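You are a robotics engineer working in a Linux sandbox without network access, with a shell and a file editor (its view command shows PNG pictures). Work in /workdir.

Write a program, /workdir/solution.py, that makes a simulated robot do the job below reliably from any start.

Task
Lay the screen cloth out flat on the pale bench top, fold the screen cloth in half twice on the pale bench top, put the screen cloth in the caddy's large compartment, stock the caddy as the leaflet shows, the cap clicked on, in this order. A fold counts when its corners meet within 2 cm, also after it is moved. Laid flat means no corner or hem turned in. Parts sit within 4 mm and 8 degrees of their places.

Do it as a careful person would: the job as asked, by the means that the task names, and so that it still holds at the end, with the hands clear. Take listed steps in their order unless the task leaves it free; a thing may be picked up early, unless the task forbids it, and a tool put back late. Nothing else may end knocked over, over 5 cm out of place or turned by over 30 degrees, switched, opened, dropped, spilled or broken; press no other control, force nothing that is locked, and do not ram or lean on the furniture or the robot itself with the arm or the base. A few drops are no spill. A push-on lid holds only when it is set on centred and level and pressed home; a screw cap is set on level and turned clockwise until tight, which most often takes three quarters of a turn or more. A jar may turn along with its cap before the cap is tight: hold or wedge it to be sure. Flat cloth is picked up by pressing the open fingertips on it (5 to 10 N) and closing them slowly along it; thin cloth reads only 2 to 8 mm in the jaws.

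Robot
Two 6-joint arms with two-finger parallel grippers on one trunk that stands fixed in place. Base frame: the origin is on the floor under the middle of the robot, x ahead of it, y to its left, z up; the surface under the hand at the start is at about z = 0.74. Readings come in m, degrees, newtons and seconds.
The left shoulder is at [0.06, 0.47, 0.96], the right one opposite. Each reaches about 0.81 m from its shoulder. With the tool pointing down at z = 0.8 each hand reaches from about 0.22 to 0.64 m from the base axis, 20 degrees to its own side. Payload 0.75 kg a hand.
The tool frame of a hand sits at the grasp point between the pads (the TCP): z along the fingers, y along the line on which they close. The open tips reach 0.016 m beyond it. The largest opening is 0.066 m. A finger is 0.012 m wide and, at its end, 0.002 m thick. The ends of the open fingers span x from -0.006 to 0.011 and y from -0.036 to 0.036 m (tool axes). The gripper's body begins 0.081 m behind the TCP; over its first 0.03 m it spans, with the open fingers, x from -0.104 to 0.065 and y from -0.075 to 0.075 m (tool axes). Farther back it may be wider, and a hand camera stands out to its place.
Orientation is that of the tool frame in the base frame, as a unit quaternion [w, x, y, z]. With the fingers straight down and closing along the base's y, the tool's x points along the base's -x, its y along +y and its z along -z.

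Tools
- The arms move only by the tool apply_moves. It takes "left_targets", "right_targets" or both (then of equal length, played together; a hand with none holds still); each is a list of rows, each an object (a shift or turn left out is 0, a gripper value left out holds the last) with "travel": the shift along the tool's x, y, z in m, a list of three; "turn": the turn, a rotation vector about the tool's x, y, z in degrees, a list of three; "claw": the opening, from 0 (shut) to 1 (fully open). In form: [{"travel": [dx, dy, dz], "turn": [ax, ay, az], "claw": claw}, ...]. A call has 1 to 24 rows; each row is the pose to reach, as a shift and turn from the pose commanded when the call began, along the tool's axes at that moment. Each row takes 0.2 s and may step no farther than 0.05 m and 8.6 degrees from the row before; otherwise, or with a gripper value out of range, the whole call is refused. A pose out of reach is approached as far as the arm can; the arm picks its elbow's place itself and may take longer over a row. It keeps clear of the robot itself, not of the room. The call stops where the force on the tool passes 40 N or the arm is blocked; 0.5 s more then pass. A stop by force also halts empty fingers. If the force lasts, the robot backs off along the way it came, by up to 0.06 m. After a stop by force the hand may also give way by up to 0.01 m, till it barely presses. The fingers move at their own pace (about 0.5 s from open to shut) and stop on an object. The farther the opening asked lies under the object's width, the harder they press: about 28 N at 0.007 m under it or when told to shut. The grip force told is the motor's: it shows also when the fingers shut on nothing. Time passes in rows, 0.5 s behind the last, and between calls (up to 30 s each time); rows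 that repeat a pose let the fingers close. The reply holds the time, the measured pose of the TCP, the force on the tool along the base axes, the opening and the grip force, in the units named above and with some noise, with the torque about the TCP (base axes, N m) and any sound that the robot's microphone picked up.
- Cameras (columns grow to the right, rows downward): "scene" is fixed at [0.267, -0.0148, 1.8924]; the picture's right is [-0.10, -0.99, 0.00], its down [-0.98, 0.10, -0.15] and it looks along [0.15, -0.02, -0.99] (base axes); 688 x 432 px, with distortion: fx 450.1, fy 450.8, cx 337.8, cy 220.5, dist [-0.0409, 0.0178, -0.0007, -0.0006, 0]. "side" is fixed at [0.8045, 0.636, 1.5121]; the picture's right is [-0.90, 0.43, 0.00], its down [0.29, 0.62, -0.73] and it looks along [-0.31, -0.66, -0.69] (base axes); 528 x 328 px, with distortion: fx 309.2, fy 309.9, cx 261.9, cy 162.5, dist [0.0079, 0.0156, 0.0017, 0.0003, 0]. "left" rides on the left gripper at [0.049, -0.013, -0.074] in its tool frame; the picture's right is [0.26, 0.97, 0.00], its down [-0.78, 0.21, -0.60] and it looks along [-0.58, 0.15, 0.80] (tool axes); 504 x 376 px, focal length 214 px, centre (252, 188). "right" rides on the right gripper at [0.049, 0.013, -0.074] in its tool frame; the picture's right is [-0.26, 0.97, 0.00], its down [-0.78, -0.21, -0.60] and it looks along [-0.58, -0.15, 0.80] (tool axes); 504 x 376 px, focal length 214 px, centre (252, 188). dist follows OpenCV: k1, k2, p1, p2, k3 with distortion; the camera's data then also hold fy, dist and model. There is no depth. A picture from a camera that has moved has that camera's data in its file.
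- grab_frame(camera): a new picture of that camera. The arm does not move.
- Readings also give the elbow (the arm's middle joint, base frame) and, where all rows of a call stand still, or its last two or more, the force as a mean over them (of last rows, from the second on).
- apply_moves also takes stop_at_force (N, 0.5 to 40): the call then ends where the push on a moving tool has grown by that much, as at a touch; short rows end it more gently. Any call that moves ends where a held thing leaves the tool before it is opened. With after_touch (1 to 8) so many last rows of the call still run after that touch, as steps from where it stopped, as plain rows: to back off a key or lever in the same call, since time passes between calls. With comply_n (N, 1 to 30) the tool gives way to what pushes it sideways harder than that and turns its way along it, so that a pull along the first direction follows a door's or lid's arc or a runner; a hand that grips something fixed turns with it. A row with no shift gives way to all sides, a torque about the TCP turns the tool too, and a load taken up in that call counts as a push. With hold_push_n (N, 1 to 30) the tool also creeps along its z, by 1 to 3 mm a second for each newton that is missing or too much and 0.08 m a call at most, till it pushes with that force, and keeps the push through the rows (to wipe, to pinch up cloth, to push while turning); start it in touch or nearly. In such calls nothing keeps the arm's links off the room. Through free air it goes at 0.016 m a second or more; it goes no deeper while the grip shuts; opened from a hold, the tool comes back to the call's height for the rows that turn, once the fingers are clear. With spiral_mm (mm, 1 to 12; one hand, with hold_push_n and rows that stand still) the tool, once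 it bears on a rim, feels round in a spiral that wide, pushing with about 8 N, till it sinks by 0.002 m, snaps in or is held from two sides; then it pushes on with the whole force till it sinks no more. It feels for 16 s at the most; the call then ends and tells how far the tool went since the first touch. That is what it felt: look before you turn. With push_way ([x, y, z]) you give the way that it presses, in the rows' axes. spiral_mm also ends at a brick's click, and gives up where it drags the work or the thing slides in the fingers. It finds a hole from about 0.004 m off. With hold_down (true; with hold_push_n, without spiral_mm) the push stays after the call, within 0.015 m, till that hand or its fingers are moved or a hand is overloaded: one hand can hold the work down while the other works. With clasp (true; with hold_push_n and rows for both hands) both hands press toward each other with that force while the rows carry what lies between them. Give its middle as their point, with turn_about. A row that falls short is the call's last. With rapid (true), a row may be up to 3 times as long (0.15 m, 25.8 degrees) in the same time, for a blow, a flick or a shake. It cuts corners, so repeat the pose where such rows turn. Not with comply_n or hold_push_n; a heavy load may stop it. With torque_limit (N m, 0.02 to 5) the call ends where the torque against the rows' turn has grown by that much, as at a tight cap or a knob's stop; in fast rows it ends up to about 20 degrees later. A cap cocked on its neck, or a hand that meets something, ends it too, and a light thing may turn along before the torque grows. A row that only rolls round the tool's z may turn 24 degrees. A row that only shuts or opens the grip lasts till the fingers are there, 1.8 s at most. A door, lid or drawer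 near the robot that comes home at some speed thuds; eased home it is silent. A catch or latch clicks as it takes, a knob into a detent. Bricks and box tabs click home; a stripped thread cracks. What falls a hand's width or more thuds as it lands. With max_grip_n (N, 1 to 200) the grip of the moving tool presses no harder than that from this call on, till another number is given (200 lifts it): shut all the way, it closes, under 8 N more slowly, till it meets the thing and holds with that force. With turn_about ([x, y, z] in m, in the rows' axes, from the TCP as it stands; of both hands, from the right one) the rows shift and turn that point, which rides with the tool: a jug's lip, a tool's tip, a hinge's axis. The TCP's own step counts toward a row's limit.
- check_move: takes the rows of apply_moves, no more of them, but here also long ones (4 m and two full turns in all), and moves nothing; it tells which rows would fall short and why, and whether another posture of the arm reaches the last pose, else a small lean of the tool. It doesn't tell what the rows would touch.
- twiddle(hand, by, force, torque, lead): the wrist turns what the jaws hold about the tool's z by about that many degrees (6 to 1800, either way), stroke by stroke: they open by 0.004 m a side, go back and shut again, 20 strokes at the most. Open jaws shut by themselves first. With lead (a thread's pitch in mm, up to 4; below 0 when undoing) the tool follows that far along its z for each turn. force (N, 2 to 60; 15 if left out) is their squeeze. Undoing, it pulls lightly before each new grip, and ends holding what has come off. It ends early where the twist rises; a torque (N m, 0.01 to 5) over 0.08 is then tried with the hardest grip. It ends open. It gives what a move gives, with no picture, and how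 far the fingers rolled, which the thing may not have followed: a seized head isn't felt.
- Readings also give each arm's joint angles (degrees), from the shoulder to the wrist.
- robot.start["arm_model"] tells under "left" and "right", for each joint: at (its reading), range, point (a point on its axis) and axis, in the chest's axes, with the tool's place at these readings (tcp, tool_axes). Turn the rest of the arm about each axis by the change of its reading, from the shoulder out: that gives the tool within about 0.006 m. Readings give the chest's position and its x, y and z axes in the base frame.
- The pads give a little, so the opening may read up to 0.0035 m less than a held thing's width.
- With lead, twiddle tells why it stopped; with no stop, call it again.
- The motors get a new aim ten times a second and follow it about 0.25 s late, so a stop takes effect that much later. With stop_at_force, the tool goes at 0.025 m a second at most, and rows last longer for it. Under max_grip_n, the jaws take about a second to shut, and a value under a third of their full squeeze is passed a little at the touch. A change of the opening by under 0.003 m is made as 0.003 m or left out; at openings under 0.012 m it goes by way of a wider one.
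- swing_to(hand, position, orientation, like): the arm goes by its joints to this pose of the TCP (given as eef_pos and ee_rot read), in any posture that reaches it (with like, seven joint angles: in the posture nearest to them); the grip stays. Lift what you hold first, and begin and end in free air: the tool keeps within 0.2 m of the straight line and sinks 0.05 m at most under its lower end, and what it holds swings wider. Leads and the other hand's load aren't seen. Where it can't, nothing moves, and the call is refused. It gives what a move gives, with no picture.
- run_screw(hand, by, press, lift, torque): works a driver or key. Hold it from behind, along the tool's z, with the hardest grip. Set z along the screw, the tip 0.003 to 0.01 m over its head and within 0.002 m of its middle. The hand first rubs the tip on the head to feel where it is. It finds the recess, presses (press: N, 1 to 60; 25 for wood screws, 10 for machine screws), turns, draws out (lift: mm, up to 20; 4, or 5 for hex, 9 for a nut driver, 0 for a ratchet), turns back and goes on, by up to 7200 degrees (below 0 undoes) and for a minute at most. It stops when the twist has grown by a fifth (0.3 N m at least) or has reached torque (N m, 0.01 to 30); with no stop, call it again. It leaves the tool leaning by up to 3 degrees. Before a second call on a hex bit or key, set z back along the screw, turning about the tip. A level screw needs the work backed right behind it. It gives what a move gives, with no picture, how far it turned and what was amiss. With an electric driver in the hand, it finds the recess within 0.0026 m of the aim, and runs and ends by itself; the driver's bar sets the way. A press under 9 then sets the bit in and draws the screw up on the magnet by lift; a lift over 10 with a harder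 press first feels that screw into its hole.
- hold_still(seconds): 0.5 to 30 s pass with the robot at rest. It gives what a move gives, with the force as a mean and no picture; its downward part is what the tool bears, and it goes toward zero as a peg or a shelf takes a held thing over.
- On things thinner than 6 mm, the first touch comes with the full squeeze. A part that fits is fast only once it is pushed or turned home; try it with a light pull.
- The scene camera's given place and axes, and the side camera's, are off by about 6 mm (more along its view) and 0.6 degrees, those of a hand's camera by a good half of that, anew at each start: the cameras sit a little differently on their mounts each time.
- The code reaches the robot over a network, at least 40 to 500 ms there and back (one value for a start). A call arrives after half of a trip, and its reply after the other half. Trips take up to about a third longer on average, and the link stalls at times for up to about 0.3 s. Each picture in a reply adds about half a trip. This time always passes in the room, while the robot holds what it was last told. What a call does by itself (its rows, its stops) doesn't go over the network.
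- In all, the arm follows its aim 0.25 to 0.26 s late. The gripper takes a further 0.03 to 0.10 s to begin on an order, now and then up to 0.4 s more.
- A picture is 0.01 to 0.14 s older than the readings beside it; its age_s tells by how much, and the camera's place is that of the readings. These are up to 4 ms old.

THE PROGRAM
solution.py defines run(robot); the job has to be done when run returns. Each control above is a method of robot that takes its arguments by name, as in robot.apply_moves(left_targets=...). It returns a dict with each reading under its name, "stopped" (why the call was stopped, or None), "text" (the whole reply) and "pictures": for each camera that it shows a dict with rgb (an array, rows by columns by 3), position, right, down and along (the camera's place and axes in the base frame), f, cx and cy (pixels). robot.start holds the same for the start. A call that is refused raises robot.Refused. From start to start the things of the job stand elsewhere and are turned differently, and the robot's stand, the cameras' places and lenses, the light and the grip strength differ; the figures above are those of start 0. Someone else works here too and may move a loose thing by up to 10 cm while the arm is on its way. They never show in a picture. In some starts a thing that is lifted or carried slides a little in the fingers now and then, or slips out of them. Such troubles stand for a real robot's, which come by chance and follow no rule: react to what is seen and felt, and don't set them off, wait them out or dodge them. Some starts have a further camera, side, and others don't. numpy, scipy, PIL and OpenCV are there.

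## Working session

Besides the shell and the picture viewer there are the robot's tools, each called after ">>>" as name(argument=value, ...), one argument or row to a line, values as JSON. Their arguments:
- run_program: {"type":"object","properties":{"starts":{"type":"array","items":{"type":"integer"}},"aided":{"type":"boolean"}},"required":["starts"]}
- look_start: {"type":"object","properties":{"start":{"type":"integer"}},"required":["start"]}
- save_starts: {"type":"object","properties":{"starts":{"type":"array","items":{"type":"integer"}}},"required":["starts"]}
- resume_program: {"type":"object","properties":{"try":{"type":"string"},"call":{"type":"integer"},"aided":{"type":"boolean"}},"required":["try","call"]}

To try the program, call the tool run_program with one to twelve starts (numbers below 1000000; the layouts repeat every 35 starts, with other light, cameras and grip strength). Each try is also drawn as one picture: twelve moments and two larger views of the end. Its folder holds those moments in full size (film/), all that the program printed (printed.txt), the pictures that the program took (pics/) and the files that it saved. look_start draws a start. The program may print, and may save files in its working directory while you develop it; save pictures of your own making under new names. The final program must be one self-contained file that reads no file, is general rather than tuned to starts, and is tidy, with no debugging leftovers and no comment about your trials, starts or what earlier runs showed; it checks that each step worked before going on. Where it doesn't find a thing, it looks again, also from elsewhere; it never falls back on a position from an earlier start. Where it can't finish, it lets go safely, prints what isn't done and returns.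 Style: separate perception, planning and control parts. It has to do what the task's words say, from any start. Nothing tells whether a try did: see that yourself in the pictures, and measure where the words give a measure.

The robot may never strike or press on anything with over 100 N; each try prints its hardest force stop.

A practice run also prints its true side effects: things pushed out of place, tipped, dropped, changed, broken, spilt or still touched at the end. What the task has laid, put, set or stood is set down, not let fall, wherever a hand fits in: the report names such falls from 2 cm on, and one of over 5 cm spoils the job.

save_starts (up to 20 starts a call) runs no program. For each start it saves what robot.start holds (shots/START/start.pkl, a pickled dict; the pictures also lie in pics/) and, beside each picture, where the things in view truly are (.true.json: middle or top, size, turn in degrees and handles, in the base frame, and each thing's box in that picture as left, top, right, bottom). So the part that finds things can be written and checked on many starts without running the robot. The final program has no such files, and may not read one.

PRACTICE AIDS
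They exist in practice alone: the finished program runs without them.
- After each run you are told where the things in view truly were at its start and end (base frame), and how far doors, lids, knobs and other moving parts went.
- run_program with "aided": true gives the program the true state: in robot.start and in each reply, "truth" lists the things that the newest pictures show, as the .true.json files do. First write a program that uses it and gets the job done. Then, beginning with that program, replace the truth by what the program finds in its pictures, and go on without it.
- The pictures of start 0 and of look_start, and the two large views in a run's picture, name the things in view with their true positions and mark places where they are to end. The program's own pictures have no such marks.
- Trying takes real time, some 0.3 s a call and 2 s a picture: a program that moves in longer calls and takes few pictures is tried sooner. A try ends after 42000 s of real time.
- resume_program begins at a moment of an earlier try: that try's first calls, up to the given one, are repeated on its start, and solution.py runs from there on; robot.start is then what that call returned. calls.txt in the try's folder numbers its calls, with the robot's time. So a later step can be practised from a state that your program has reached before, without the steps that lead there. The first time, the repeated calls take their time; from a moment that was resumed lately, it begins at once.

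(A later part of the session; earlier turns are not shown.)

```bash
cd /workdir/dev; cp -r ../src src_055; cat > t11.py <<'EOF'
import re
RUN,START=map(int,(re.search(r'(\d+)_start(\d+)',os.getcwd()) or (0,0,20)).__getitem__(k) if 0 else (lambda m:(m[1],m[2]) if m else (0,20))(re.search(r'(\d+)_start(\d+)',os.getcwd())))
BASE=dict(n=5,z=0.016,H=0.036,rest=0.02,op=0.035,o0=0.05,zl=0.012,last=0.021,lays=[45],carry=False,H0=0.02)
VAR={56:dict(lays=[45,0,45],carry=True),57:dict(z=0.016,H=0.024,rest=0.024),58:dict(n=3,z=0.012,H=0.045,rest=0.025),59:dict(z=0.022,H=0.045,rest=0.026)}
exec(open('/workdir/dev/var.py').read())
V={**BASE,**VAR.get(RUN,{})}
ORDER=[None]; REF=[None]
def peek(rig):
    rig.robot.grab_frame(camera='right'); return tc()*1000
I=lambda a:np.round(a).astype(int)
def trace(rig,tag,way=None):
    C=peek(rig); order=ORDER[0]; way=REF[0] if way is None else way
    tip=rig.arms['right'].pose.tip*1000; b=-direction(way); rt=np.array([b[1],-b[0]]); u=(C[order,:2]-tip[:2])@b
    log('TR',tag,'u',I(u),'v',I((C[order,:2]-tip[:2])@rt),'z',I(C[order,2]-740),'tipz %.0f'%(tip[2]-740),'max %.0f'%length(C[:,None]-C[None]).max(),'top %.0f'%(1000*TRUTH['screen cloth']['top_z']-740),
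        'gath o %.0f i %.0f'%(147-(u[3]-u[0])/2,147-(u[2]-u[1])/2),'w',[rig.arms[s].width for s in SIDES])
def bar_way(rig): return heading(rig.arms['right'].pose.tip-rig.arms['left'].pose.tip)-90
def regrip(rig,side,grip,z,H,rest,tag):
    rig.move(side,grip.above(z+grip.opening/2*np.sin(np.radians(grip.roll))),speed=0.06)
    if V.get('tr',1) and side=='right': trace(rig,tag+' over')
    close_slowly(rig,{side:grip})
    if V.get('tr',1): trace(rig,tag+' shut')
    rig.move(side,grip.above(H),grip.above(rest),speed=0.08)
    if V.get('tr',1): trace(rig,tag+' lift')
def rolled(errors,path,way,most):
    share=lambda p:np.clip((BENCH_Z+0.10-p.tip[2])/0.08,0,1)
    return [Pose.with_tip(p.tip,turn_matrix(np.radians(most*share(p))*np.r_[direction(way+90),0])@p.axes) for p in path]
def best_rolled(errors,paths,way,most,solids):
    out=dict(paths); got={}
    for s in SIDES[::-1]:
        for r in range(most,0,-5):
            p=rolled(errors[s],paths[s],way,r)
            if all(reach_left(errors[s],q)>1 for q in p+[p[-1].shifted(-0.05*p[-1].axes[:,2])]) and paths_clear({**out,s:p},solids): out[s]=p; got[s]=r; break
    log('rolls',got); return out
def convex(hang,end=0.012): return [(hang+0.095,hang+0.012),(hang+0.03,hang-0.018),(0.088,hang-0.034),(0.042,0.058),(0,end)]
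_po=paying_out
def paying_out(hang,end=0.008,drag=0.0): return convex(hang) if hang==SPINE_HANG and V.get('convex',1) else _po(hang,end,drag)
def slip_both(rig):
    rig.grip({s:LET_GO for s in SIDES},rows=2)
    rig.glide({s:rig.arms[s].goal.shifted(-0.05*rig.arms[s].goal.axes[:,2]) for s in SIDES},speed=0.12)
def second(rig,bench):
    steps,grip,paths,way=needed(plan_second_fold(rig.errors,bench))
    inward=direction(steps[0].yaw); REF[0]=steps[0].yaw-90
    steps=[replace(steps[0],place=p,opening=V['op']) for p in np.linspace(steps[0].place,steps[-1].place,V['n'])]
    C=tc(); r=np.argsort(C[:,:2]@direction(REF[0])); R=sorted(r[2:],key=lambda i:C[i,2]); L=sorted(r[:2],key=lambda i:C[i,2]); ORDER[0]=V.get('order') or [R[1],R[0],L[0],L[1]]; log('order',ORDER[0])
    pinch(rig,{'right':replace(steps[0],opening=V['o0'])},4.0,V['H0']); trace(rig,'g0')
    for k,g in enumerate(steps[1:]):
        rig.grip({'right':g.opening}); regrip(rig,'right',g,V['z'],*((V['H'],V['rest']) if k<len(steps)-2 else (SPINE_LIFT,SPINE_LIFT)),'g%d'%(k+1))
    rig.travel({"left": grip.hovering(rig.errors["left"])}, openings={"left": grip.opening}); rig.move("left", grip.above(0.035))
    regrip(rig,'left',grip,V['zl'],SPINE_LIFT,SPINE_LIFT,'left')
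    z=[p.tip[2] for p in paths['left']]; k=int(np.argmax(np.array(z)>max(z)-1e-4))+1
    follow(rig,{s:p[:k]+p[k-1:k]*2 for s,p in paths.items()}); trace(rig,'hang',bar_way(rig))
    for j,roll in enumerate(V['lays']):
        if j: follow(rig,{s:p[::-1]+p[:1]*2 for s,p in lay.items()}); trace(rig,'hang',bar_way(rig))
        lay=best_rolled(rig.errors,{s:p[k:] for s,p in paths.items()},way,roll,bench.solids())
        follow(rig,lay); trace(rig,'laid %d'%roll,bar_way(rig))
    shot(rig.look('right'),'laid')
    slip_both(rig); bench.fold_faces=direction(way); look_at_cloth(rig,bench); layers(bench,ORDER[0])
    if V['carry']: put_in_caddy(rig,bench); look_at_cloth(rig,bench); layers(bench,ORDER[0])
def run(robot):
    import glob
    rig=begin(robot,glob.glob('/workdir/runs/055_start%d/st2_*.pkl'%START)[0][14:])
    try:
        log(RUN,START,V); bench=Bench(rig.look('scene',2)); bench.fold_faces=rig.extra['faces']; second(rig,bench)
    except Exception: log(traceback.format_exc())
    log('real',time.time()-T0)
EOF
sed -i "2s/.*/RUN,START=(lambda m:(int(m[1]),int(m[2])) if m else (56,20))(re.search(r'(\\\\d+)_start(\\\\d+)',os.getcwd()))/" t11.py; head -3 t11.py; echo > var.py
python3 build.py dbg.py t11.py; cat > d11.py <<'EOF'
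from dry import *
import traceback,time
rig=make(); b=bench_at(0,0); b.fold_faces=S.direction(152); b.cloth=rect((0.405,-0.094),152,0.147,0.294)
def look(rig,b):
    p=np.mean([rig.arms[k].pose.tip[:2] for k in S.SIDES],0); rig.stow(*S.SIDES); b.cloth=rect(np.array([0.41,-0.1])-0.055*b.fold_faces,S.heading(b.fold_faces),0.145,0.147)
S.look_at_cloth=look
try: S.second(rig,b)
except Exception: S.log(traceback.format_exc())
print(''.join(l[:200] for l in open('log.txt') if not any(k in l for k in (' TR g','pinched','hold','site','CHECK','LAYERS','ridge','WOULD'))))
EOF
python3 d11.py
```

```text
import re
RUN,START=(lambda m:(int(m[1]),int(m[2])) if m else (56,20))(re.search(r'(\d+)_start(\d+)',os.getcwd()))
BASE=dict(n=5,z=0.016,H=0.036,rest=0.02,op=0.035,o0=0.05,zl=0.012,last=0.021,lays=[45],carry=False,H0=0.02)
[0 t0] F2 plan [340.1, -59.5] -28 [36, 0] [[359.2, -90.2], [455.8, -119.8]] -107 [0.0, 0.0]
[0 t0] order [np.int64(3), np.int64(2), np.int64(1), np.int64(0)]
[42 t62] TR left shut u [-209  -71  189   51] v [ -83  177   39 -221] z [1 1 1 1] tipz 20 max 416 top 10 gath o 17 i 17 w [0.0032, 0.0032]
[44 t64] TR left lift u [-209  -71  189   51] v [ -83  177   39 -221] z [1 1 1 1] tipz 20 max 416 top 10 gath o 17 i 17 w [0.0032, 0.0032]
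[46 t66] TR hang u [-209  -71  189   51] v [ -83  177   39 -221] z [1 1 1 1] tipz 167 max 416 top 10 gath o 17 i 17 w [0.0032, 0.0032]
[46 t66] rolls {'right': 45, 'left': 10}
[48 t71] TR laid 45 u [-189 -103  178   92] v [-126  155   69 -212] z [1 1 1 1] tipz 12 max 416 top 10 gath o 6 i 6 w [0.0032, 0.0032]
[51 t78] TR hang u [-237 -106  157   26] v [ -84  179   48 -215] z [1 1 1 1] tipz 167 max 416 top 10 gath o 15 i 15 w [0.0032, 0.0032]
[51 t78] rolls {}
[53 t83] TR laid 0 u [-189 -103  178   92] v [-126  155   69 -212] z [1 1 1 1] tipz 12 max 416 top 10 gath o 6 i 6 w [0.0032, 0.0032]
[55 t89] TR hang u [-237 -106  157   26] v [ -84  179   48 -215] z [1 1 1 1] tipz 167 max 416 top 10 gath o 15 i 15 w [0.0032, 0.0032]
[55 t89] rolls {'right': 45, 'left': 10}
[57 t94] TR laid 45 u [-189 -103  178   92] v [-126  155   69 -212] z [1 1 1 1] tipz 12 max 416 top 10 gath o 6 i 6 w [0.0032, 0.0032]
[64 t109] carry plan [404.9, -116.7] -107 45
```

>>> resume_program(
  try="055_start20",
  call=210,
  aided=true,
)

```text
start 20: the program ran to its end; ended at 551 s after 79 calls; force stops 0; side effects: none; picture: runs/056_start20/film.png
truly, at the start (base frame, m): screen cloth middle [0.515, 0.148, 0.762], its own corners [[0.612, 0.183, 0.747], [0.561, 0.202, 0.741], [0.436, 0.192, 0.741], [0.546, 0.013, 0.748]], 24% lying open; pale bench top top [0.645, -0.14, 0.74], turned 90.0 degrees; caddy's large compartment top [0.464, -0.435, 0.744], turned -90.0 degrees; screen cleaner middle [0.472, -0.044, 0.799], turned 46.0 degrees; dusting brush middle [0.312, 0.182, 0.8], turned -87.0 degrees; swab tube middle [0.419, 0.362, 0.785], turned -159.0 degrees; air bulb middle [0.309, 0.033, 0.801], turned 146.0 degrees; pump cap middle [0.322, 0.261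, 0.759], turned -81.0 degrees; supplies tray middle [0.312, 0.177, 0.749], turned -87.0 degrees
truly, at the end (base frame, m): screen cloth middle [0.459, -0.43, 0.748], its own corners [[0.534, -0.364, 0.745], [0.514, -0.364, 0.753], [0.518, -0.35, 0.747], [0.528, -0.353, 0.745]], 27% lying open; pale bench top top [0.645, -0.14, 0.74], turned 90.0 degrees; caddy's large compartment top [0.464, -0.435, 0.744], turned -90.0 degrees; screen cleaner middle [0.488, 0.274, 0.799], turned 90.0 degrees; dusting brush middle [0.312, 0.182, 0.8], turned -87.0 degrees; swab tube middle [0.419, 0.362, 0.785], turned -159.0 degrees; air bulb middle [0.329, 0.395, 0.801], turned -154.0 degrees; pump cap middle [0.322, 0.261, 0.759], turned -81.0 degrees; supplies tray middle [0.312, 0.177, 0.749], turned -87.0 degrees
```

```bash
cd /workdir/runs; ls -d 05[6-9]*; cat 056*/log.txt | grep -v -E 'site|hold' | cut -c1-190
```

```text
056_start20
[210 t417] 56 20 {'n': 5, 'z': 0.016, 'H': 0.036, 'rest': 0.02, 'op': 0.035, 'o0': 0.05, 'zl': 0.012, 'last': 0.021, 'lays': [45, 0, 45], 'carry': True, 'H0': 0.02}
[212 t417] F2 plan [340.5, -59.5] -28 [36, 0] [[363.9, -73.8], [460.1, -103.2]] -107 [0.0, 0.0]
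[212 t417] order [np.int64(0), np.int64(3), np.int64(2), np.int64(1)]
[218 t434] pinched {'right': ([354.6, -67.1], -28, 0, 0.0064, [0.1, 0.4, 0.2], 8, 0)}
[221 t436] TR g0 u [-137 -141  146  138] v [106 107 112 107] z [8 8 1 3] tipz 21 max 287 top 36 gath o 9 i 3 w [0.0317, 0.0035]
[224 t440] TR g1 over u [-138 -142  146  138] v [78 79 83 79] z [7 7 1 3] tipz 16 max 288 top 31 gath o 9 i 3 w [0.0317, 0.0346]
[226 t443] TR g1 shut u [-137 -142  144  136] v [74 78 84 79] z [7 8 1 3] tipz 17 max 287 top 31 gath o 11 i 4 w [0.0317, 0.0026]
[228 t444] TR g1 lift u [-129 -136  143  135] v [73 77 82 77] z [7 8 1 3] tipz 22 max 279 top 36 gath o 15 i 8 w [0.0317, 0.0029]
[231 t448] TR g2 over u [-130 -137  143  134] v [46 51 55 50] z [7 8 1 3] tipz 17 max 280 top 36 gath o 15 i 7 w [0.0317, 0.0349]
[233 t451] TR g2 shut u [-129 -135  136  128] v [45 48 52 49] z [7 8 1 3] tipz 18 max 271 top 38 gath o 19 i 12 w [0.0317, 0.0029]
[235 t453] TR g2 lift u [-125 -130  136  127] v [45 48 51 46] z [7 7 1 3] tipz 20 max 267 top 40 gath o 21 i 14 w [0.0317, 0.0029]
[238 t455] TR g3 over u [-127 -132  135  126] v [18 21 24 20] z [7 7 1 3] tipz 17 max 267 top 42 gath o 21 i 14 w [0.0317, 0.0346]
[240 t458] TR g3 shut u [-123 -127  120  115] v [26 23 29 24] z [5 7 1 3] tipz 16 max 247 top 44 gath o 28 i 23 w [0.0317, 0.0029]
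[242 t460] TR g3 lift u [-114 -120  121  116] v [32 28 29 24] z [5 8 1 3] tipz 22 max 241 top 46 gath o 32 i 26 w [0.0317, 0.0029]
[245 t463] TR g4 over u [-115 -120  122  116] v [ 4  1  2 -3] z [5 8 1 3] tipz 16 max 242 top 43 gath o 32 i 26 w [0.0317, 0.0349]
[247 t466] TR g4 shut u [-115 -121  116  112] v [5 0 7 2] z [6 8 1 3] tipz 15 max 237 top 44 gath o 34 i 29 w [0.0317, 0.0035]
[249 t467] TR g4 lift u [-115 -119  116  111] v [6 2 6 2] z [6 7 1 3] tipz 22 max 235 top 50 gath o 34 i 29 w [0.0317, 0.0035]
[254 t477] TR left shut u [-115 -119  116  111] v [6 2 6 2] z [6 7 1 3] tipz 22 max 235 top 49 gath o 34 i 29 w [0.0035, 0.0035]
[256 t478] TR left lift u [-115 -118  116  111] v [6 1 6 2] z [6 7 1 3] tipz 22 max 234 top 49 gath o 34 i 30 w [0.0035, 0.0035]
[258 t481] TR hang u [ 2  0  9 14] v [21 14  1  2] z [50 38 38 50] tipz 168 max 24 top 194 gath o 141 i 142 w [0.0035, 0.0035]
[258 t481] rolls {'right': 45, 'left': 15}
[260 t486] TR laid 45 u [109 124 125 116] v [25 16  6  5] z [1 1 2 8] tipz 12 max 25 top 32 gath o 143 i 147 w [0.0035, 0.0035]
[263 t492] TR hang u [-6 -7  2  7] v [29 14  5  2] z [52 37 36 50] tipz 168 max 30 top 194 gath o 141 i 142 w [0.0035, 0.0035]
[263 t492] rolls {}
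[265 t498] TR laid 0 u [ 95 113 117 109] v [31 22 13  9] z [1 1 5 9] tipz 15 max 29 top 41 gath o 140 i 145 w [0.0035, 0.0035]
[268 t504] TR hang u [-21 -20  -7  -2] v [25 11  0 -2] z [51 35 33 49] tipz 166 max 34 top 192 gath o 137 i 141 w [0.0035, 0.0035]
[268 t504] rolls {'right': 45, 'left': 15}
[270 t509] TR laid 45 u [107 122 126 117] v [28 19  8  6] z [1 1 4 9] tipz 12 max 28 top 33 gath o 142 i 145 w [0.0035, 0.0035]
[279 t523] f0 corners [[521, -10, 741], [501, 7, 748], [507, 15, 743], [516, 9, 741]] gaps [27, 29, 20, 11, 17, 11] open 0.27 top 0.762 
[279 t523] f0 area 0.254 sides [119.6, 139.6, 145.2, 149.5] bulge [6.3, 11.6, 8.4, 7.2] miss [5.7, 8.8, 7.5, 12.5] 
[279 t523] LAYERS u [143 159 160 151] v [66 54 43 41] z [1 1 3 8] max 29 top 0.762 share 1.02 [155.1, 161.0]
[279 t523] carry plan [401.1, -115.1] -114 40
[289 t551] f1 corners [[534, -364, 745], [514, -364, 753], [518, -350, 747], [528, -353, 745]] gaps [22, 21, 13, 16, 20, 11] open 0.27 top 0.761 
[289 t551] f1 area 0.269 sides [147.3, 136.2, 135.7, 152.3] bulge [6.1, 8.8, 7.9, 6.5] miss [8.3, 7.4, 8.0, 7.4] 
[289 t551] LAYERS u [151 162 164 150] v [67 60 50 47] z [ 5  5  7 13] max 22 top 0.761 share 1.08 [158.6, 161.0]
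[289 t551] real 693.801805973053
```

```bash
cd /workdir/dev; wc -l t[2-9].py; cat t6.py | cut -c1-260 | head -70; ls ../runs | sed 's/_start.*//' | uniq -c | tr '\n' ' '
```

```text
   26 t2.py
    5 t3.py
   17 t4.py
    8 t5.py
    7 t6.py
   29 t7.py
    8 t8.py
  106 t9.py
  206 total
def run(robot):
    rig=begin(robot,'047_start10/half.pkl')
    try:
        bench=Bench(rig.look('scene',2)); bench.fold_faces=rig.extra['towards']; done=[1,2]
        put_cloth_away(rig,bench,done)
    except Exception: log(traceback.format_exc())
    log('real',time.time()-T0)
      1 003       3 004       1 005       1 006       1 007       1 008       1 009       1 010       1 011       1 012       1 013       1 014       1 015       1 016       1 017       1 018       1 019       1 020       1 021       1 022       1 023       1 024       1 025       1 026       1 027       1 028       1 029       8 030       8 031       4 032       6 033       6 034       4 035       8 036       8 037       1 038       8 041       1 042       1 043       1 044       1 045       8 046       1 047       1 048       1 049       1 050      12 051       1 052       1 053      12 054      12 055       1 056 
```

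```bash
cd /workdir/runs; for r in 038 042 043 044 045 047 048 049 050 052 053; do d=$(ls -d ${r}_*); echo "=== $d"; grep -v -E 'site|corners|area|CHECK' $d/log.txt | cut -c1-130 | head -14; done | head -170
```

```text
=== 038_start0
[47 t122] left [ 0.5  -0.06] 28.0 0.01 F [-7.22  9.58  1.91] tip [2.8, 1.2, 11.1] dq [ 0.09 -0.41 -1.04  0.02 -0.07 -0.01] [0.03, 
[48 t125] left [ 0.5  -0.06] 28.0 0.004 F [-6.59  9.26  2.49] tip [2.5, 1.6, 4.2] dq [ 0.03 -0.34 -1.33  0.27  0.11 -0.32] [0.04, 
[49 t128] left [ 0.5  -0.06] 28.0 0.0 F [-6.97  9.32  2.37] tip [2.5, 1.7, 0.7] dq [ 0.04 -0.26 -1.4   0.28  0.1  -0.34] [0.09, 0.
[50 t130] left [ 0.5  -0.06] 28.0 -0.003 F [-1.49  2.05  1.91] tip [3.8, 0.2, 1.5] dq [ 0.06 -0.14 -1.06  0.21  0.07 -0.33] [0.06,
[51 t133] left [ 0.5  -0.06] 28.0 -0.006 F [-5.48  7.15  5.11] tip [3.6, 0.4, 0.4] dq [ 0.06  0.22 -1.4   0.22  0.06 -0.35] [0.09,
[52 t136] left [ 0.5  -0.06] 28.0 -0.009 F [-2.61  3.22  5.77] tip [4.7, -0.9, 0.5] dq [ 0.02  0.44 -1.41  0.36  0.32 -0.41] [0.11
[53 t139] left [ 0.5  -0.06] 28.0 -0.012 F [-6.12  8.1   8.94] tip [4.7, -1.0, 0.5] dq [ 0.03  0.77 -1.48  0.32  0.05 -0.28] [0.08
[57 t149] left [ 0.38 -0.02] 0.0 0.01 F [-6.57 10.36  1.13] tip [-1.6, 2.8, 5.9] dq [ 0.14 -0.75 -0.25  0.09 -0.46  0.07] [-0.11, 
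[58 t152] left [ 0.38 -0.02] 0.0 0.004 F [-3.01  4.7   1.99] tip [-1.3, 3.1, 2.5] dq [ 0.17 -0.46 -0.33  0.09 -0.67  0.07] [0.11, 
[59 t155] left [ 0.38 -0.02] 0.0 0.0 F [-3.72  5.9   4.15] tip [-1.3, 2.8, -0.6] dq [ 0.17 -0.27 -0.58  0.05 -0.5  -0.1 ] [0.13, 0
[60 t158] left [ 0.38 -0.02] 0.0 -0.003 F [-8.21 12.88  7.53] tip [-0.6, 2.1, -0.8] dq [ 0.18 -0.23 -0.24  0.1  -0.92 -0.5 ] [-0.0
[61 t161] left [ 0.38 -0.02] 0.0 -0.006 F [-5.54  9.26 10.87] tip [-0.3, 1.6, -0.9] dq [ 0.15  0.01 -0.32  0.16 -1.16 -0.39] [0.14
[62 t163] left [ 0.38 -0.02] 0.0 -0.009 F [-2.41  4.32 16.25] tip [0.3, 0.8, -0.8] dq [ 0.16  0.54 -1.04  0.13 -0.81 -0.39] [0.47,
[63 t166] left [ 0.38 -0.02] 0.0 -0.012 F [-11.29  17.72  15.64] tip [0.9, -0.6, -0.9] dq [ 0.12  0.36 -0.4   0.18 -1.48 -0.67] [0
=== 042_start14
[215 t465] NOTE apply_moves stopped in row 9 (left hand): the held thing left the tool; the commanded pose is now the measured one
[215 t468] ]
right_eef_pos: [0.2591, -0.2576, 0.7576]
right_ee_rot: [0.0, 0.685, 0.728, 0.015]
right_contact_force: [-2.5, -0.9, 5.1]
right_mean force: [0.64, -0.63, 8.68]
right_ft_torque: [-0.08, 0.0, 0.01]
right_gripper_width: 0.0213
right_gripper_force: 0.2
right_joint angles: [46.8, 18.4, 0.0, 135.1, 0.1, 24.8, 133.3]
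right_elbow: [0.163, -0.3599, 1.226]
left joints allow a turn about the tool's z of: [150.0, -190.0]
right joints allow a turn about the tool's z of: [40.0, -310.0]
chest position: [-0.0003, 0.0001, 0.9601]
=== 043_start14
[215 t464] dragged {'left': (0.0301, [-34.1, -30.4, -1.6], [-9.0, 8.0, 6.0]), 'right': (0.0301, [-50.5, -1.2, -2.1], [-7.0, -4.0, 
[228 t490] NOTE apply_moves stopped in row 12 (left hand): the held thing left the tool; the commanded pose is now the measured on
[228 t494] pinched {'left': (0.0098, [0.0, 0.0, 0.0], [-2.0, 3.0, 8.0]), 'right': (0.0119, [0.0, 0.0, 0.0], [-0.0, 0.0, 9.0])}
[236 t507] opened {'left': (0.049, [13.7, -2.1, -1.0], [6.0, -6.0, 6.0]), 'right': (0.0497, [7.9, 2.5, -2.1], [6.0, 3.0, 6.0])}
[250 t539] dragged {'left': (0.0297, [-40.0, -27.0, -1.4], [-8.0, 8.0, 4.0]), 'right': (0.0304, [-48.2, -5.0, -1.9], [-6.0, -3.0, 
[260 t555] Traceback (most recent call last):
  File "solution.py", line 2694, in run
    spoil(rig,bench); snap('spoil'); deep_fix(rig,bench,k); snap('fix'); place()
    ~~~~~^^^^^^^^^^^
  File "solution.py", line 2681, in spoil
    grips,inw=hem(bench,True,0.023,0.016,0.035); hold_pinch(rig,grips)
              ~~~^^^^^^^^^^^^^^^^^^^^^^^^^^^^^^
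  File "solution.py", line 2663, in hem
    return next(pinch_pairs(RIG[0].errors,spots,bench.solids())),inw
=== 044_start14
[216 t467] pressed {'left': [-1.0, 4.0, 9.0], 'right': [-1.0, -2.0, 12.0]}
[217 t470] pinched {'left': ([287.5, -4.7], -89, 0.0, 0.0032, [0.1, -6.1, 0.7], 10), 'right': ([290.6, -252.7], -89, 0.0, 0.0028, 
[223 t478] taut 267.2 276.0 [0.0028, 0.0028]
[230 t490] ironed {'left': (0.0451, [18.1, 0.4, -0.5], [7.0, -6.0, 6.0]), 'right': (0.0448, [9.4, 4.1, -1.5], [7.0, 4.0, 7.0])}
[232 t490] deep lay {'inset': 0.023, 'side': 0.013, 'press': 3.0, 'slack': 0.002, 'deep': 0.055, 'opening': 0.045, 'dside': 0.018,
[246 t521] pressed {'left': [-3.0, 5.0, 9.0], 'right': [-3.0, -2.0, 12.0]}
[247 t525] pinched {'left': ([340.1, -16.5], -79, 0.0, 0.0035, [0.7, -1.5, 0.6], 10), 'right': ([386.5, -265.1], -79, 0.0, 0.0088,
[252 t531] taut 260.1 266.9 [0.0032, 0.008]
[259 t544] ironed {'left': (0.0448, [14.0, -0.6, 0.3], [7.0, -5.0, 6.0]), 'right': (0.0458, [10.6, 3.1, -2.0], [6.0, 2.0, 7.0])}
[261 t544] deep lay {'inset': 0.023, 'side': 0.013, 'press': 3.0, 'slack': 0.002, 'deep': 0.055, 'opening': 0.045, 'dside': 0.018,
[275 t578] pressed {'left': [-2.0, 4.0, 7.0], 'right': [-1.0, -1.0, 9.0]}
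[276 t580] pinched {'left': ([338.4, -13.0], -80, 0.0, 0.0073, [-2.7, -3.6, 3.5], 10), 'right': ([381.4, -253.2], -80, 0.0, 0.0035
[283 t589] taut 275.3 285.9 [0.0018, 0.0028]
[290 t602] ironed {'left': (0.0441, [15.8, -3.5, 0.7], [6.0, -5.0, 7.0]), 'right': (0.0444, [10.8, 2.1, 0.1], [6.0, 3.0, 7.0])}
=== 045_start14
[247 t507] short 29.4
[247 t507] pull {'left': ([303.3, -19.0], 0), 'right': ([547.3, -208.0], 0)}
[251 t523] pulled {'left': ([10.0, -6.9, -0.2], [5.0, -7.0, 8.0]), 'right': ([-1.6, 8.2, -1.2], [-9.0, -2.0, 6.0])}
[261 t534] short 30.4
[261 t534] pull {'left': ([486.4, -2.6], 14), 'right': ([321.0, -250.0], 0)}
[265 t548] pulled {'left': ([5.9, -12.3, -0.6], [-1.0, -1.0, 4.0]), 'right': ([6.9, 8.5, -1.3], [4.0, 6.0, 8.0])}
[275 t559] short 18.2
[275 t559] pull {'left': ([268.5, -30.3], 0), 'right': ([529.9, -214.5], 0)}
[279 t572] pulled {'left': ([12.1, -7.0, -0.4], [5.0, -8.0, 8.0]), 'right': ([-2.0, 8.5, -1.4], [-8.0, -3.0, 7.0])}
[289 t583] short 19.6
[289 t583] pull {'left': ([475.8, -4.3], 12), 'right': ([306.6, -262.1], 0)}
[293 t597] pulled {'left': ([6.2, -11.9, -0.6], [-4.0, 2.0, 5.0]), 'right': ([7.6, 7.9, -1.4], [5.0, 5.0, 7.0])}
=== 047_start10
[362 t840] pressed {'left': [-4.0, 5.0, 7.0], 'right': [-4.0, -2.0, 9.0]}
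[363 t844] pinched {'left': ([430.9, -1.2], -84, np.float64(16.0), 0.0027, [3.1, -4.9, 0.2], 7), 'right': ([457.6, -266.9], 96, 0.
[375 t868] fold2 right [359.1, -119.3] 0 [399.5, -263.5] -90 0
[379 t879] pressed {'right': [-3.0, -4.0, 6.0]}
[380 t883] pinched {'right': ([359.1, -119.3], 0, 30, 0.0061, [4.2, 3.4, 2.2], 5)}
=== 048_start10
[387 t892] a {'left': (0.0316, [600.4, 31.0, 828.9]), 'right': (0.0034, [360.8, -128.0, 760.7])}
[390 t897] o0 {'left': (0.0316, [600.4, 31.0, 828.9]), 'right': (0.0343, [385.4, -126.9, 746.9])}
[394 t901] b0 {'left': (0.0316, [600.4, 31.0, 828.9]), 'right': (0.0034, [386.9, -126.8, 760.6])}
[397 t905] o1 {'left': (0.0316, [600.4, 31.0, 828.9]), 'right': (0.0354, [410.9, -126.9, 746.7])}
[401 t910] b1 {'left': (0.0316, [600.4, 31.0, 828.9]), 'right': (0.0034, [412.6, -125.9, 761.0])}
[405 t914] h6 {'left': (0.0316, [600.4, 31.0, 828.9]), 'right': (0.0034, [411.1, -127.7, 800.2])}
[408 t918] h16 {'left': (0.0316, [600.4, 31.0, 828.9]), 'right': (0.0034, [411.6, -128.7, 898.6])}
=== 049_start10
[388 t894] inch 0.0031
[392 t902] inch 0.0031
[394 t904] hang {'left': (0.0316, [68.3, 232.3, 1025.0]), 'right': (0.0031, [417.3, -13.7, 903.7])}
[396 t908] laid {'left': (0.0316, [68.3, 232.4, 1025.0]), 'right': (0.0031, [417.9, -177.6, 751.7])}
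[400 t913] free {'left': (0.0316, [68.3, 232.4, 1025.0]), 'right': (0.066, [460.2, -141.1, 826.2])}
[407 t931] down {'left': (0.0316, [68.3, 232.5, 1024.9]), 'right': (0.0598, [418.7, -182.0, 744.5])}
[410 t936] re {'left': (0.0316, [68.3, 232.5, 1024.9]), 'right': (0.0034, [419.7, -182.6, 762.1])}
[412 t939] hang {'left': (0.0316, [68.3, 232.5, 1024.9]), 'right': (0.0034, [459.9, -319.7, 923.5])}
[414 t942] in {'left': (0.0316, [68.3, 232.5, 1024.9]), 'right': (0.0034, [460.7, -487.9, 758.0])}
[418 t948] end {'left': (0.0316, [68.3, 232.5, 1024.9]), 'right': (0.066, [500.6, -438.9, 825.0])}
[422 t955] real 392.4511194229126
=== 050_start10
[379 t868] spine lay [413.0, -123.8] 0 0.0 [387.0, -201.0] -90
[383 t885] pressed {'right': [-2.0, -2.0, 7.0]}
[384 t888] pinched {'right': ([359.0, -123.3], 0, 0.0, 0.0054, [0.5, -0.2, 0.8], 7)}
[386 t891] hold [0.0054]
[394 t906] hold [0.0051]
[401 t921] STEP fold it in half again True [151.2, 153.5]
[406 t938] scooped [-1.7, -2.9, 3.5]
[407 t939] hold [0.0037]
[413 t954] STEP put it in the caddy True [150.2, 154.3]
[414 t958] real 360.03022718429565
=== 052_start7
[164 t323] hems [(1.0, [505.5, -48.0]), (4.3, [250.9, -59.5]), (4.6, [389.2, 89.6]), (7.2, [367.2, -197.1])] best 1.1
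[168 t343] pressed {'left': [-1.0, 1.0, 9.0], 'right': [-1.0, -0.0, 9.0]}
[169 t347] pinched {'left': ([464.4, 76.3], -80, 0.0, 0.0022, [1.6, -2.7, 0.9], 10), 'right': ([441.6, -181.2], 85, 0.0, 0.0022, [
[172 t350] hold [0.0022, 0.0022]
[175 t354] taut 271.3 286.5 [0.0022, 0.0022]
[181 t368] swept {'left': (0.0613, [522.0, 69.1], [-2.7, -4.7, -0.2], [-8.0, 7.0, 4.0]), 'right': (0.0613, [522.0, -200.1], [-2.9,
[186 t371] DID deep away gap 269 flap 36
[192 t381] slack [([479.0, -205.1], -165, 89), ([472.4, -146.5], -166, 72), ([468.9, -87.1], -166, 52), ([460.0, -29.0], -166, 45)
[196 t405] swept {'left': (0.0, [585.3, 61.1], [-1.9, -8.6, 0.2], [-10.0, 6.0, 6.0]), 'right': (0.0, [318.8, -2.7], [13.7, 2.7, -0
[201 t408] DID pull [[577.1, 59.1], [327.0, -0.7]]
[206 t416] slack [([477.5, -203.0], -162, 87), ([471.6, -144.0], -163, 61), ([467.3, -84.6], -163, 34), ([457.9, -26.7], -164, 17)
[210 t436] swept {'left': (0.0, [307.2, 12.8], [10.1, -6.5, -0.2], [6.0, -8.0, 7.0]), 'right': (0.0, [574.0, -199.2], [-1.3, 7.4, 
[215 t439] DID pull [[298.6, 19.6], [576.4, -201.0]]
[220 t448] slack [([511.6, -67.2], -83, 12), ([460.0, -78.5], -79, 10), ([480.0, -190.8], -168, 61), ([469.5, -134.9], -168, 50), 
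=== 053_start19
[194 t385] spine lay [361.6, -159.5] 0 0.0 [414.0, -209.5] -90
[198 t397] pressed {'right': [-2.0, -2.0, 7.0]}
[199 t400] pinched {'right': ([307.6, -159.3], 0, 0.0, 0.007, [-0.7, -2.4, 1.0], 9)}
[201 t403] hold [0.0022]
[209 t417] hold [0.0034]
[216 t431] LAYERS u [124 144 149 146] v [92 73 64 61] z [1 1 3 6] max 38 top 0.768 share 1.10 [153.5, 173.3]
[220 t444] scooped [-0.1, -1.4, 3.8]
[221 t446] hold [0.0031]
[227 t458] LAYERS u [145 154 159 130] v [78 61 53 65] z [5 6 9 9] max 31 top 0.779 share 1.03 [158.9, 160.7]
[227 t458] real 641.0148932933807
```

```bash
cd /workdir/dev; cat > x1.py <<'EOF'
def setup(rig,bench):
    closed,inw=bench.cloth.side_facing(bench.fold_faces); REF[0]=heading(inw)-90
    C=tc(); r=np.argsort(C[:,:2]@direction(REF[0])); R=sorted(r[2:],key=lambda i:C[i,2]); L=sorted(r[:2],key=lambda i:C[i,2]); ORDER[0]=[R[1],R[0],L[0],L[1]]; log('order',ORDER[0])
    return closed,inw
def flipped(rig,bench):
    steps,grip,paths,way=needed(plan_second_fold(rig.errors,bench)); setup(rig,bench)
    steps=[replace(s,yaw=s.yaw+180) for s in steps]; P=lambda t:shot(rig.look('right'),t)
    pinch(rig,{'right':replace(steps[0],opening=0.05)},4.0,0.02); trace(rig,'g0'); P('g0')
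    for k,g in enumerate(steps[1:]):
        rig.grip({'right':g.opening}); rig.move('right',g.above(0.016),speed=0.06)
        if k>1: P('over'); trace(rig,'over')
        close_slowly(rig,{'right':g}); P('shut'); trace(rig,'shut')
        if k<3: rig.move('right',g.above(0.036),g.above(0.02),speed=0.08)
    for h in (0.04,0.08): rig.move('right',g.above(h),speed=0.08); P('up'); trace(rig,'up')
def edge_pinch(rig,side,corner,out,along,inside,outside,roll,tag,fixed=1.0,force=5):
    op=inside+outside; place=corner+0.014*along+(outside-inside)/2*out; rad=heading(place-SHOULDER[side][:2]); yaw=rad+wrap(heading(along)-rad)
    g=Pinch(place,yaw,level_tilt(side,at_height(place,BENCH_Z),yaw),op).dipping(heading(out),roll); log(tag,g,g.possible(rig.errors[side],[]))
    come_down(rig,{side:g},(0.014,0.009,0.005,0.003)); bear_down(rig,[side],force); shot(rig.look(side),tag)
    p0=rig.arms[side].goal
    for a,b in ((0,0.4),(0.4,1)):
        sh=np.linspace(a,b,7)[1:]
        rig.play({side:[p0.shifted(np.r_[-out*fixed*op/2*s,0]) for s in sh]+[p0.shifted(np.r_[-out*fixed*op/2*b,0.0002])]},{side:op*(1-sh)}); shot(rig.look(side),tag); clog(tag+' w %.4f'%rig.arms[side].width)
    lift_off(rig,[side],0.04); shot(rig.look(side),tag); clog(tag+' up w %.4f'%rig.arms[side].width)
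    rig.move(side,rig.arms[side].goal.shifted(-0.03*UP)); release(rig,[side]); shot(rig.look(side),tag); clog(tag+' free'); rig.stow(side)
def edges(rig,bench):
    closed,inw=setup(rig,bench); F=bench.cloth.frame(); F=F[np.argsort(F@inw)[2:]]; u=direction(REF[0]); F=F[np.argsort(F@u)]; clog('before')
    edge_pinch(rig,'right',F[1],u,-inw,0.05,0.01,4,'eR')
    edge_pinch(rig,'left',F[0],-u,-inw,0.027,0.01,6,'eL')
    look_at_cloth(rig,bench)
second={57:flipped,58:edges}.get(RUN,second)
EOF
python3 build.py dbg.py t11.py x1.py; sed 's/S.second(rig,b)/S.flipped(rig,b); rig.stow("right"); S.edges(rig,b)/' d11.py > /tmp/d.py; cp /tmp/d.py d_.py; python3 d_.py | grep -v corners
```

```text
[0 t0] F2 plan [340.1, -59.5] -28 [36, 0] [[359.2, -90.2], [455.8, -119.8]] -107 [0.0, 0.0]
[0 t0] order [np.int64(3), np.int64(2), np.int64(1), np.int64(0)]
[14 t22] TR shut u [-209  -71  189   51] v [  -1  259  121 -139] z [1 1 1 1] tipz 16 max 416 top 10 gath o 17 i 17 w [0.066, 0.0032]
[20 t30] TR shut u [-209  -71  189   51] v [ -28  232   94 -166] z [1 1 1 1] tipz 16 max 416 top 10 gath o 17 i 17 w [0.066, 0.0032]
[25 t35] TR over u [-209  -71  189   51] v [ -56  204   66 -194] z [1 1 1 1] tipz 16 max 416 top 10 gath o 17 i 17 w [0.066, 0.035]
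[28 t38] TR shut u [-209  -71  189   51] v [ -56  204   66 -194] z [1 1 1 1] tipz 16 max 416 top 10 gath o 17 i 17 w [0.066, 0.0032]
[33 t43] TR over u [-209  -71  189   51] v [ -83  177   39 -221] z [1 1 1 1] tipz 16 max 416 top 10 gath o 17 i 17 w [0.066, 0.035]
[36 t46] TR shut u [-209  -71  189   51] v [ -83  177   39 -221] z [1 1 1 1] tipz 16 max 416 top 10 gath o 17 i 17 w [0.066, 0.0032]
[39 t48] TR up u [-209  -71  189   51] v [ -83  177   39 -221] z [1 1 1 1] tipz 40 max 416 top 10 gath o 17 i 17 w [0.066, 0.0032]
[42 t49] TR up u [-209  -71  189   51] v [ -83  177   39 -221] z [1 1 1 1] tipz 80 max 416 top 10 gath o 17 i 17 w [0.066, 0.0032]
[44 t55] order [np.int64(3), np.int64(2), np.int64(1), np.int64(0)]
[44 t55] eR Pinch(place=array([ 0.3979, -0.2341]), yaw=152.0, tilt=0.0, opening=0.060000000000000005, cost=0.0, floor=0.74, roll=np.float64(4.0)) True
[62 t82] eL Pinch(place=array([0.5226, 0.0004]), yaw=-208.00000000000006, tilt=-20.0, opening=0.037, cost=0.0, floor=0.74, roll=np.float64(-6.0)) True
```

>>> resume_program(
  try="055_start20",
  call=210,
  aided=true,
)

```text
start 20: the program ran to its end; ended at 467 s after 44 calls; force stops 0; side effects: screen cloth is still touched; picture: runs/057_start20/film.png
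truly, at the start (base frame, m): screen cloth middle [0.515, 0.148, 0.762], its own corners [[0.612, 0.183, 0.747], [0.561, 0.202, 0.741], [0.436, 0.192, 0.741], [0.546, 0.013, 0.748]], 24% lying open; pale bench top top [0.645, -0.14, 0.74], turned 90.0 degrees; caddy's large compartment top [0.464, -0.435, 0.744], turned -90.0 degrees; screen cleaner middle [0.472, -0.044, 0.799], turned 46.0 degrees; dusting brush middle [0.312, 0.182, 0.8], turned -87.0 degrees; swab tube middle [0.419, 0.362, 0.785], turned -159.0 degrees; air bulb middle [0.309, 0.033, 0.801], turned 146.0 degrees; pump cap middle [0.322, 0.261, 0.759], turned -81.0 degrees; supplies tray middle [0.312, 0.177, 0.749], turned -87.0 degrees
truly, at the end (base frame, m): screen cloth middle [0.413, -0.097, 0.777], its own corners [[0.437, -0.205, 0.743], [0.507, -0.058, 0.743], [0.514, -0.057, 0.741], [0.436, -0.202, 0.741]], 29% lying open; pale bench top top [0.645, -0.14, 0.74], turned 90.0 degrees; caddy's large compartment top [0.464, -0.435, 0.744], turned -90.0 degrees; screen cleaner middle [0.488, 0.274, 0.799], turned 90.0 degrees; dusting brush middle [0.312, 0.182, 0.8], turned -87.0 degrees; swab tube middle [0.419, 0.362, 0.785], turned -159.0 degrees; air bulb middle [0.329, 0.395, 0.801], turned -154.0 degrees; pump cap middle [0.322, 0.261, 0.759], turned -81.0 degrees; cleaning caddy middle [0.5, -0.435, 0.758], turned -90.0 degrees; supplies tray middle [0.312, 0.177, 0.749], turned -87.0 degrees; caddy leaflet middle [0.843, -0.155, 0.873], turned -99.0 degrees
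```

>>> resume_program(
  try="055_start20",
  call=210,
  aided=true,
)

```text
start 20: the program ran to its end; ended at 479 s after 42 calls; force stops 0; side effects: none; picture: runs/058_start20/film.png
truly, at the start (base frame, m): screen cloth middle [0.515, 0.148, 0.762], its own corners [[0.612, 0.183, 0.747], [0.561, 0.202, 0.741], [0.436, 0.192, 0.741], [0.546, 0.013, 0.748]], 24% lying open; pale bench top top [0.645, -0.14, 0.74], turned 90.0 degrees; caddy's large compartment top [0.464, -0.435, 0.744], turned -90.0 degrees; screen cleaner middle [0.472, -0.044, 0.799], turned 46.0 degrees; dusting brush middle [0.312, 0.182, 0.8], turned -87.0 degrees; swab tube middle [0.419, 0.362, 0.785], turned -159.0 degrees; air bulb middle [0.309, 0.033, 0.801], turned 146.0 degrees; pump cap middle [0.322, 0.261, 0.759], turned -81.0 degrees; supplies tray middle [0.312, 0.177, 0.749], turned -87.0 degrees
truly, at the end (base frame, m): screen cloth middle [0.417, -0.091, 0.743], its own corners [[0.413, -0.248, 0.752], [0.532, 0.003, 0.743], [0.541, -0.001, 0.741], [0.417, -0.242, 0.749]], 51% lying open; pale bench top top [0.645, -0.14, 0.74], turned 90.0 degrees; caddy's large compartment top [0.464, -0.435, 0.744], turned -90.0 degrees; screen cleaner middle [0.488, 0.274, 0.799], turned 90.0 degrees; dusting brush middle [0.312, 0.182, 0.8], turned -87.0 degrees; swab tube middle [0.419, 0.362, 0.785], turned -159.0 degrees; air bulb middle [0.329, 0.395, 0.801], turned -154.0 degrees; pump cap middle [0.322, 0.261, 0.759], turned -81.0 degrees; supplies tray middle [0.312, 0.177, 0.749], turned -87.0 degrees
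```

```bash
cd /workdir/runs; cat 057*/log.txt 058*/log.txt | grep -v -E 'site|hold|order|plan|{.n' | cut -c1-170; cd ../dev; python3 z.py 4 '057_start20/s*.jpg'
```

```text
[217 t431] pinched {'right': ([354.6, -67.1], 152, 0, 0.007, [1.4, 0.1, 0.6], 7, 0)}
[220 t434] TR g0 u [-141 -140  140  132] v [106 104 115 110] z [7 5 1 3] tipz 22 max 281 top 38 gath o 11 i 7 w [0.0317, 0.0032]
[226 t440] TR shut u [-137 -136  137  129] v [76 74 83 78] z [7 5 1 3] tipz 16 max 275 top 34 gath o 14 i 10 w [0.0317, 0.0042]
[232 t447] TR shut u [-130 -128  126  118] v [52 50 58 53] z [6 4 1 3] tipz 17 max 256 top 44 gath o 23 i 20 w [0.0317, 0.0032]
[237 t452] TR over u [-126 -125  124  116] v [30 28 32 27] z [6 4 1 3] tipz 17 max 250 top 46 gath o 26 i 23 w [0.0317, 0.0352]
[240 t455] TR shut u [-122 -121  120  116] v [32 30 33 28] z [6 4 1 3] tipz 17 max 242 top 46 gath o 28 i 26 w [0.0317, 0.0035]
[245 t460] TR over u [-116 -114  119  115] v [7 5 6 1] z [6 4 1 3] tipz 16 max 234 top 45 gath o 32 i 30 w [0.0317, 0.0346]
[248 t463] TR shut u [-117 -116  117  113] v [7 5 7 1] z [6 4 1 3] tipz 17 max 234 top 47 gath o 32 i 31 w [0.0317, 0.0042]
[251 t464] TR up u [-111 -109  111  106] v [12 10 13  8] z [6 4 1 3] tipz 40 max 222 top 66 gath o 38 i 37 w [0.0317, 0.0042]
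[254 t466] TR up u [-83 -81  84  80] v [25 23 26 20] z [3 1 1 3] tipz 80 max 167 top 105 gath o 66 i 65 w [0.0317, 0.0042]
[254 t466] real 123.61841201782227
[212 t417] before corners [[401, -260, 746], [531, 0, 743], [539, 5, 741], [398, -256, 744]] gaps [291, 299, 5, 10, 288, 297] open 0.52 top 0.753 
[212 t417] eR Pinch(place=array([ 0.3987, -0.2375]), yaw=152.81970582833992, tilt=0.0, opening=0.060000000000000005, cost=0.0, floor=0.74, roll=np.float64(4.0)) True
[219 t430] eR w 0.0355 corners [[409, -250, 749], [531, -1, 743], [539, 4, 741], [406, -248, 746]] gaps [277, 285, 5, 10, 277, 285] open 0.51 top 0.752 
[221 t432] eR w 0.0022 corners [[420, -216, 767], [531, -1, 743], [539, 4, 741], [421, -217, 756]] gaps [243, 251, 11, 10, 243, 251] open 0.48 top 0.768 
[224 t434] eR up w 0.0022 corners [[420, -215, 810], [531, -1, 743], [539, 4, 741], [420, -216, 798]] gaps [250, 259, 12, 10, 248, 257] open 0.47 top 0.81 
[228 t443] eR free corners [[414, -247, 753], [531, -1, 743], [539, 4, 741], [418, -241, 749]] gaps [273, 281, 8, 10, 265, 273] open 0.5 top 0.755 
[230 t448] eL Pinch(place=array([0.5213, 0.0033]), yaw=-207.1802941716601, tilt=-18.0, opening=0.037, cost=0.0, floor=0.74, roll=np.float64(-6.0)) True
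[238 t462] eL w 0.0221 corners [[414, -247, 753], [535, 0, 742], [537, 1, 741], [418, -241, 749]] gaps [275, 277, 8, 2, 268, 270] open 0.51 top 0.755 
[240 t464] eL w 0.0019 corners [[413, -248, 752], [527, -13, 746], [527, -13, 741], [417, -242, 749]] gaps [261, 261, 8, 5, 254, 254] open 0.5 top 0.762 
[243 t466] eL up w 0.0019 corners [[413, -248, 752], [518, -16, 790], [539, -3, 744], [417, -242, 749]] gaps [257, 276, 8, 52, 251, 268] open 0.5 top 0.805 
[247 t470] eL free corners [[413, -248, 752], [532, 3, 743], [541, -1, 741], [417, -242, 749]] gaps [278, 278, 8, 10, 271, 271] open 0.51 top 0.755 
[252 t478] f0 corners [[413, -248, 752], [532, 3, 743], [541, -1, 741], [417, -242, 749]] gaps [278, 278, 8, 10, 271, 271] open 0.51 top 0.755 
[252 t478] f0 area 0.498 sides [291.2, 140.4, 278.6, 138.6] bulge [4.7, 3.9, 6.8, 7.2] miss [4.8, 3.8, 4.9, 9.8] 
[252 t478] real 112.12760210037231
```

View /workdir/view/a.png

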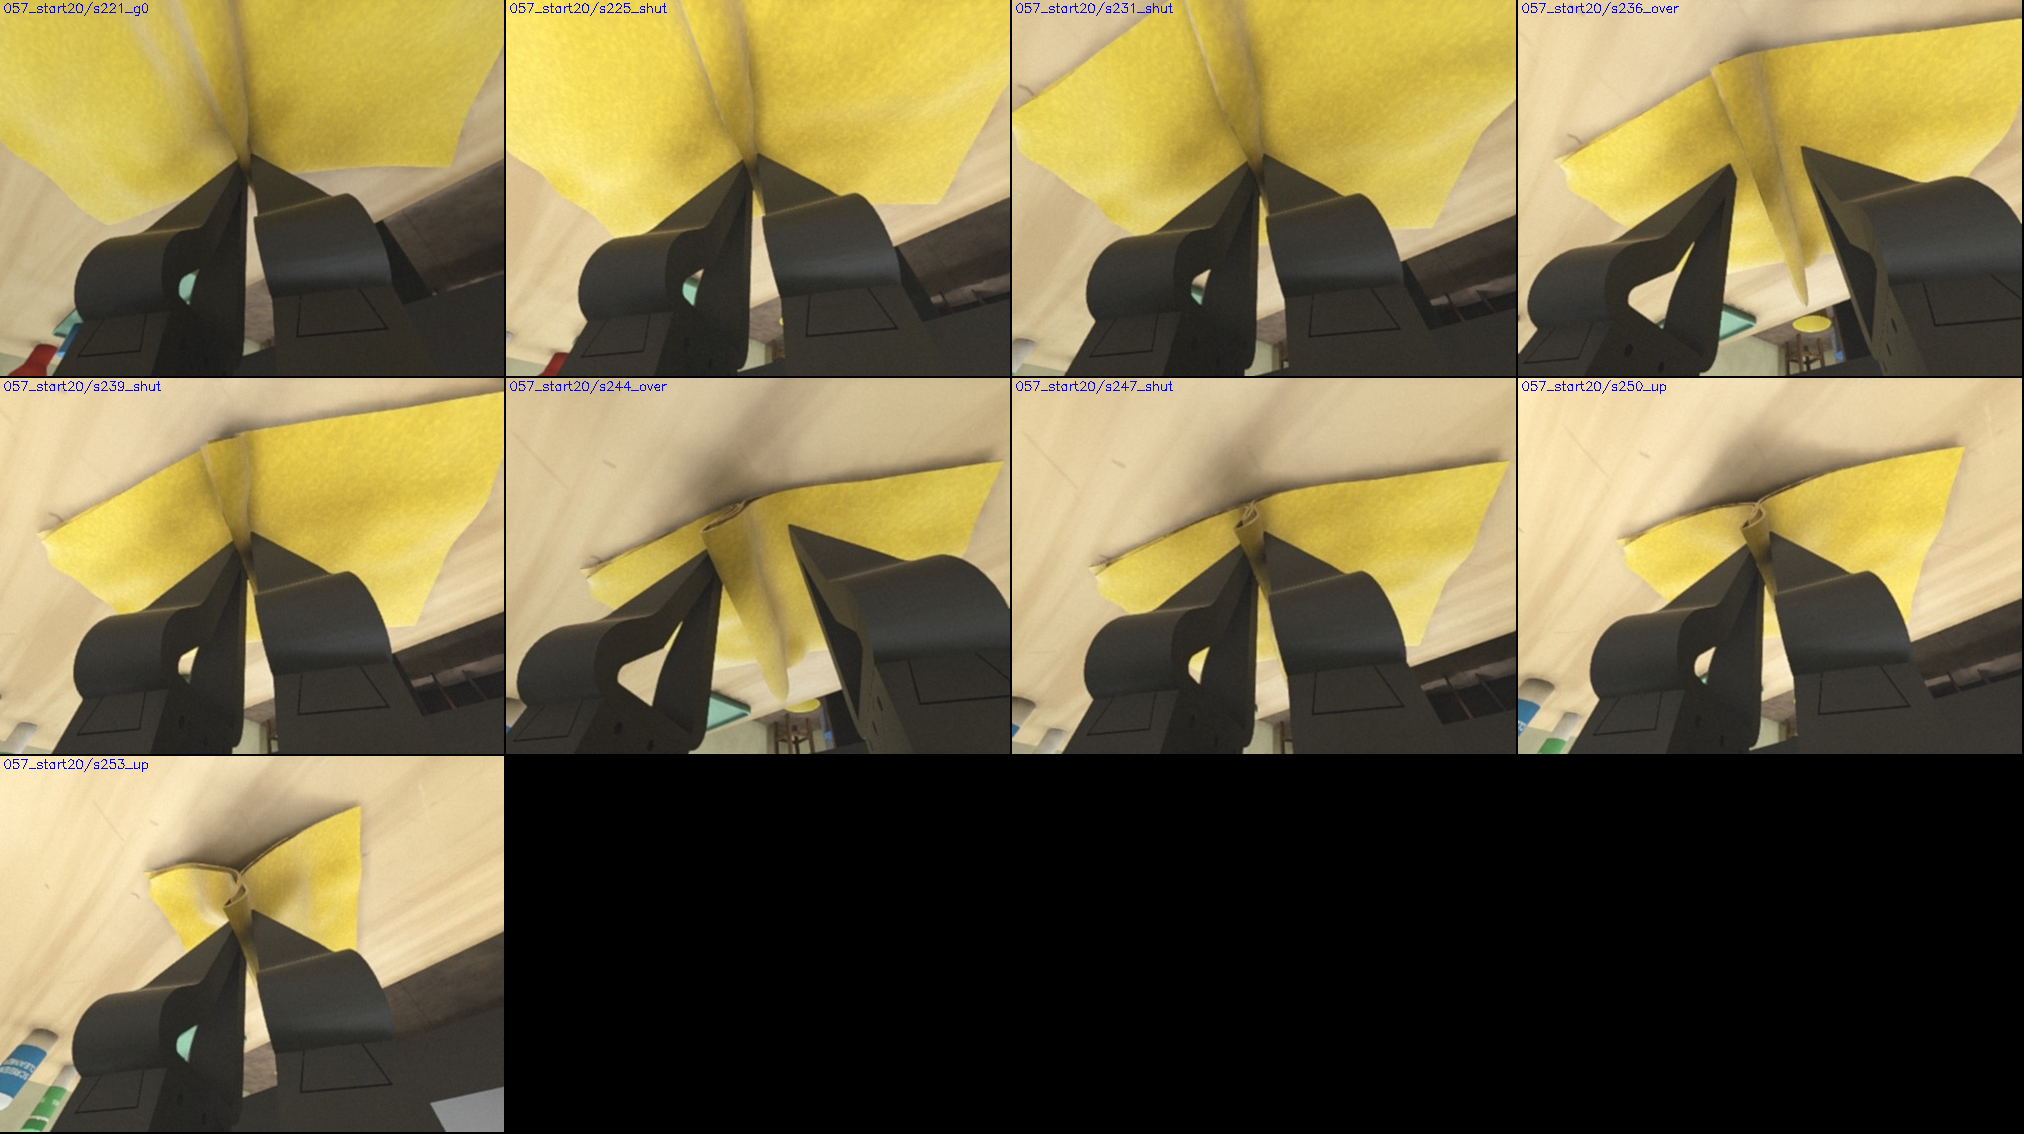

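```bash
cd /workdir/dev; python3 z.py 4 '058_start20/s*_e?.jpg'
```

```text
(no output)
```

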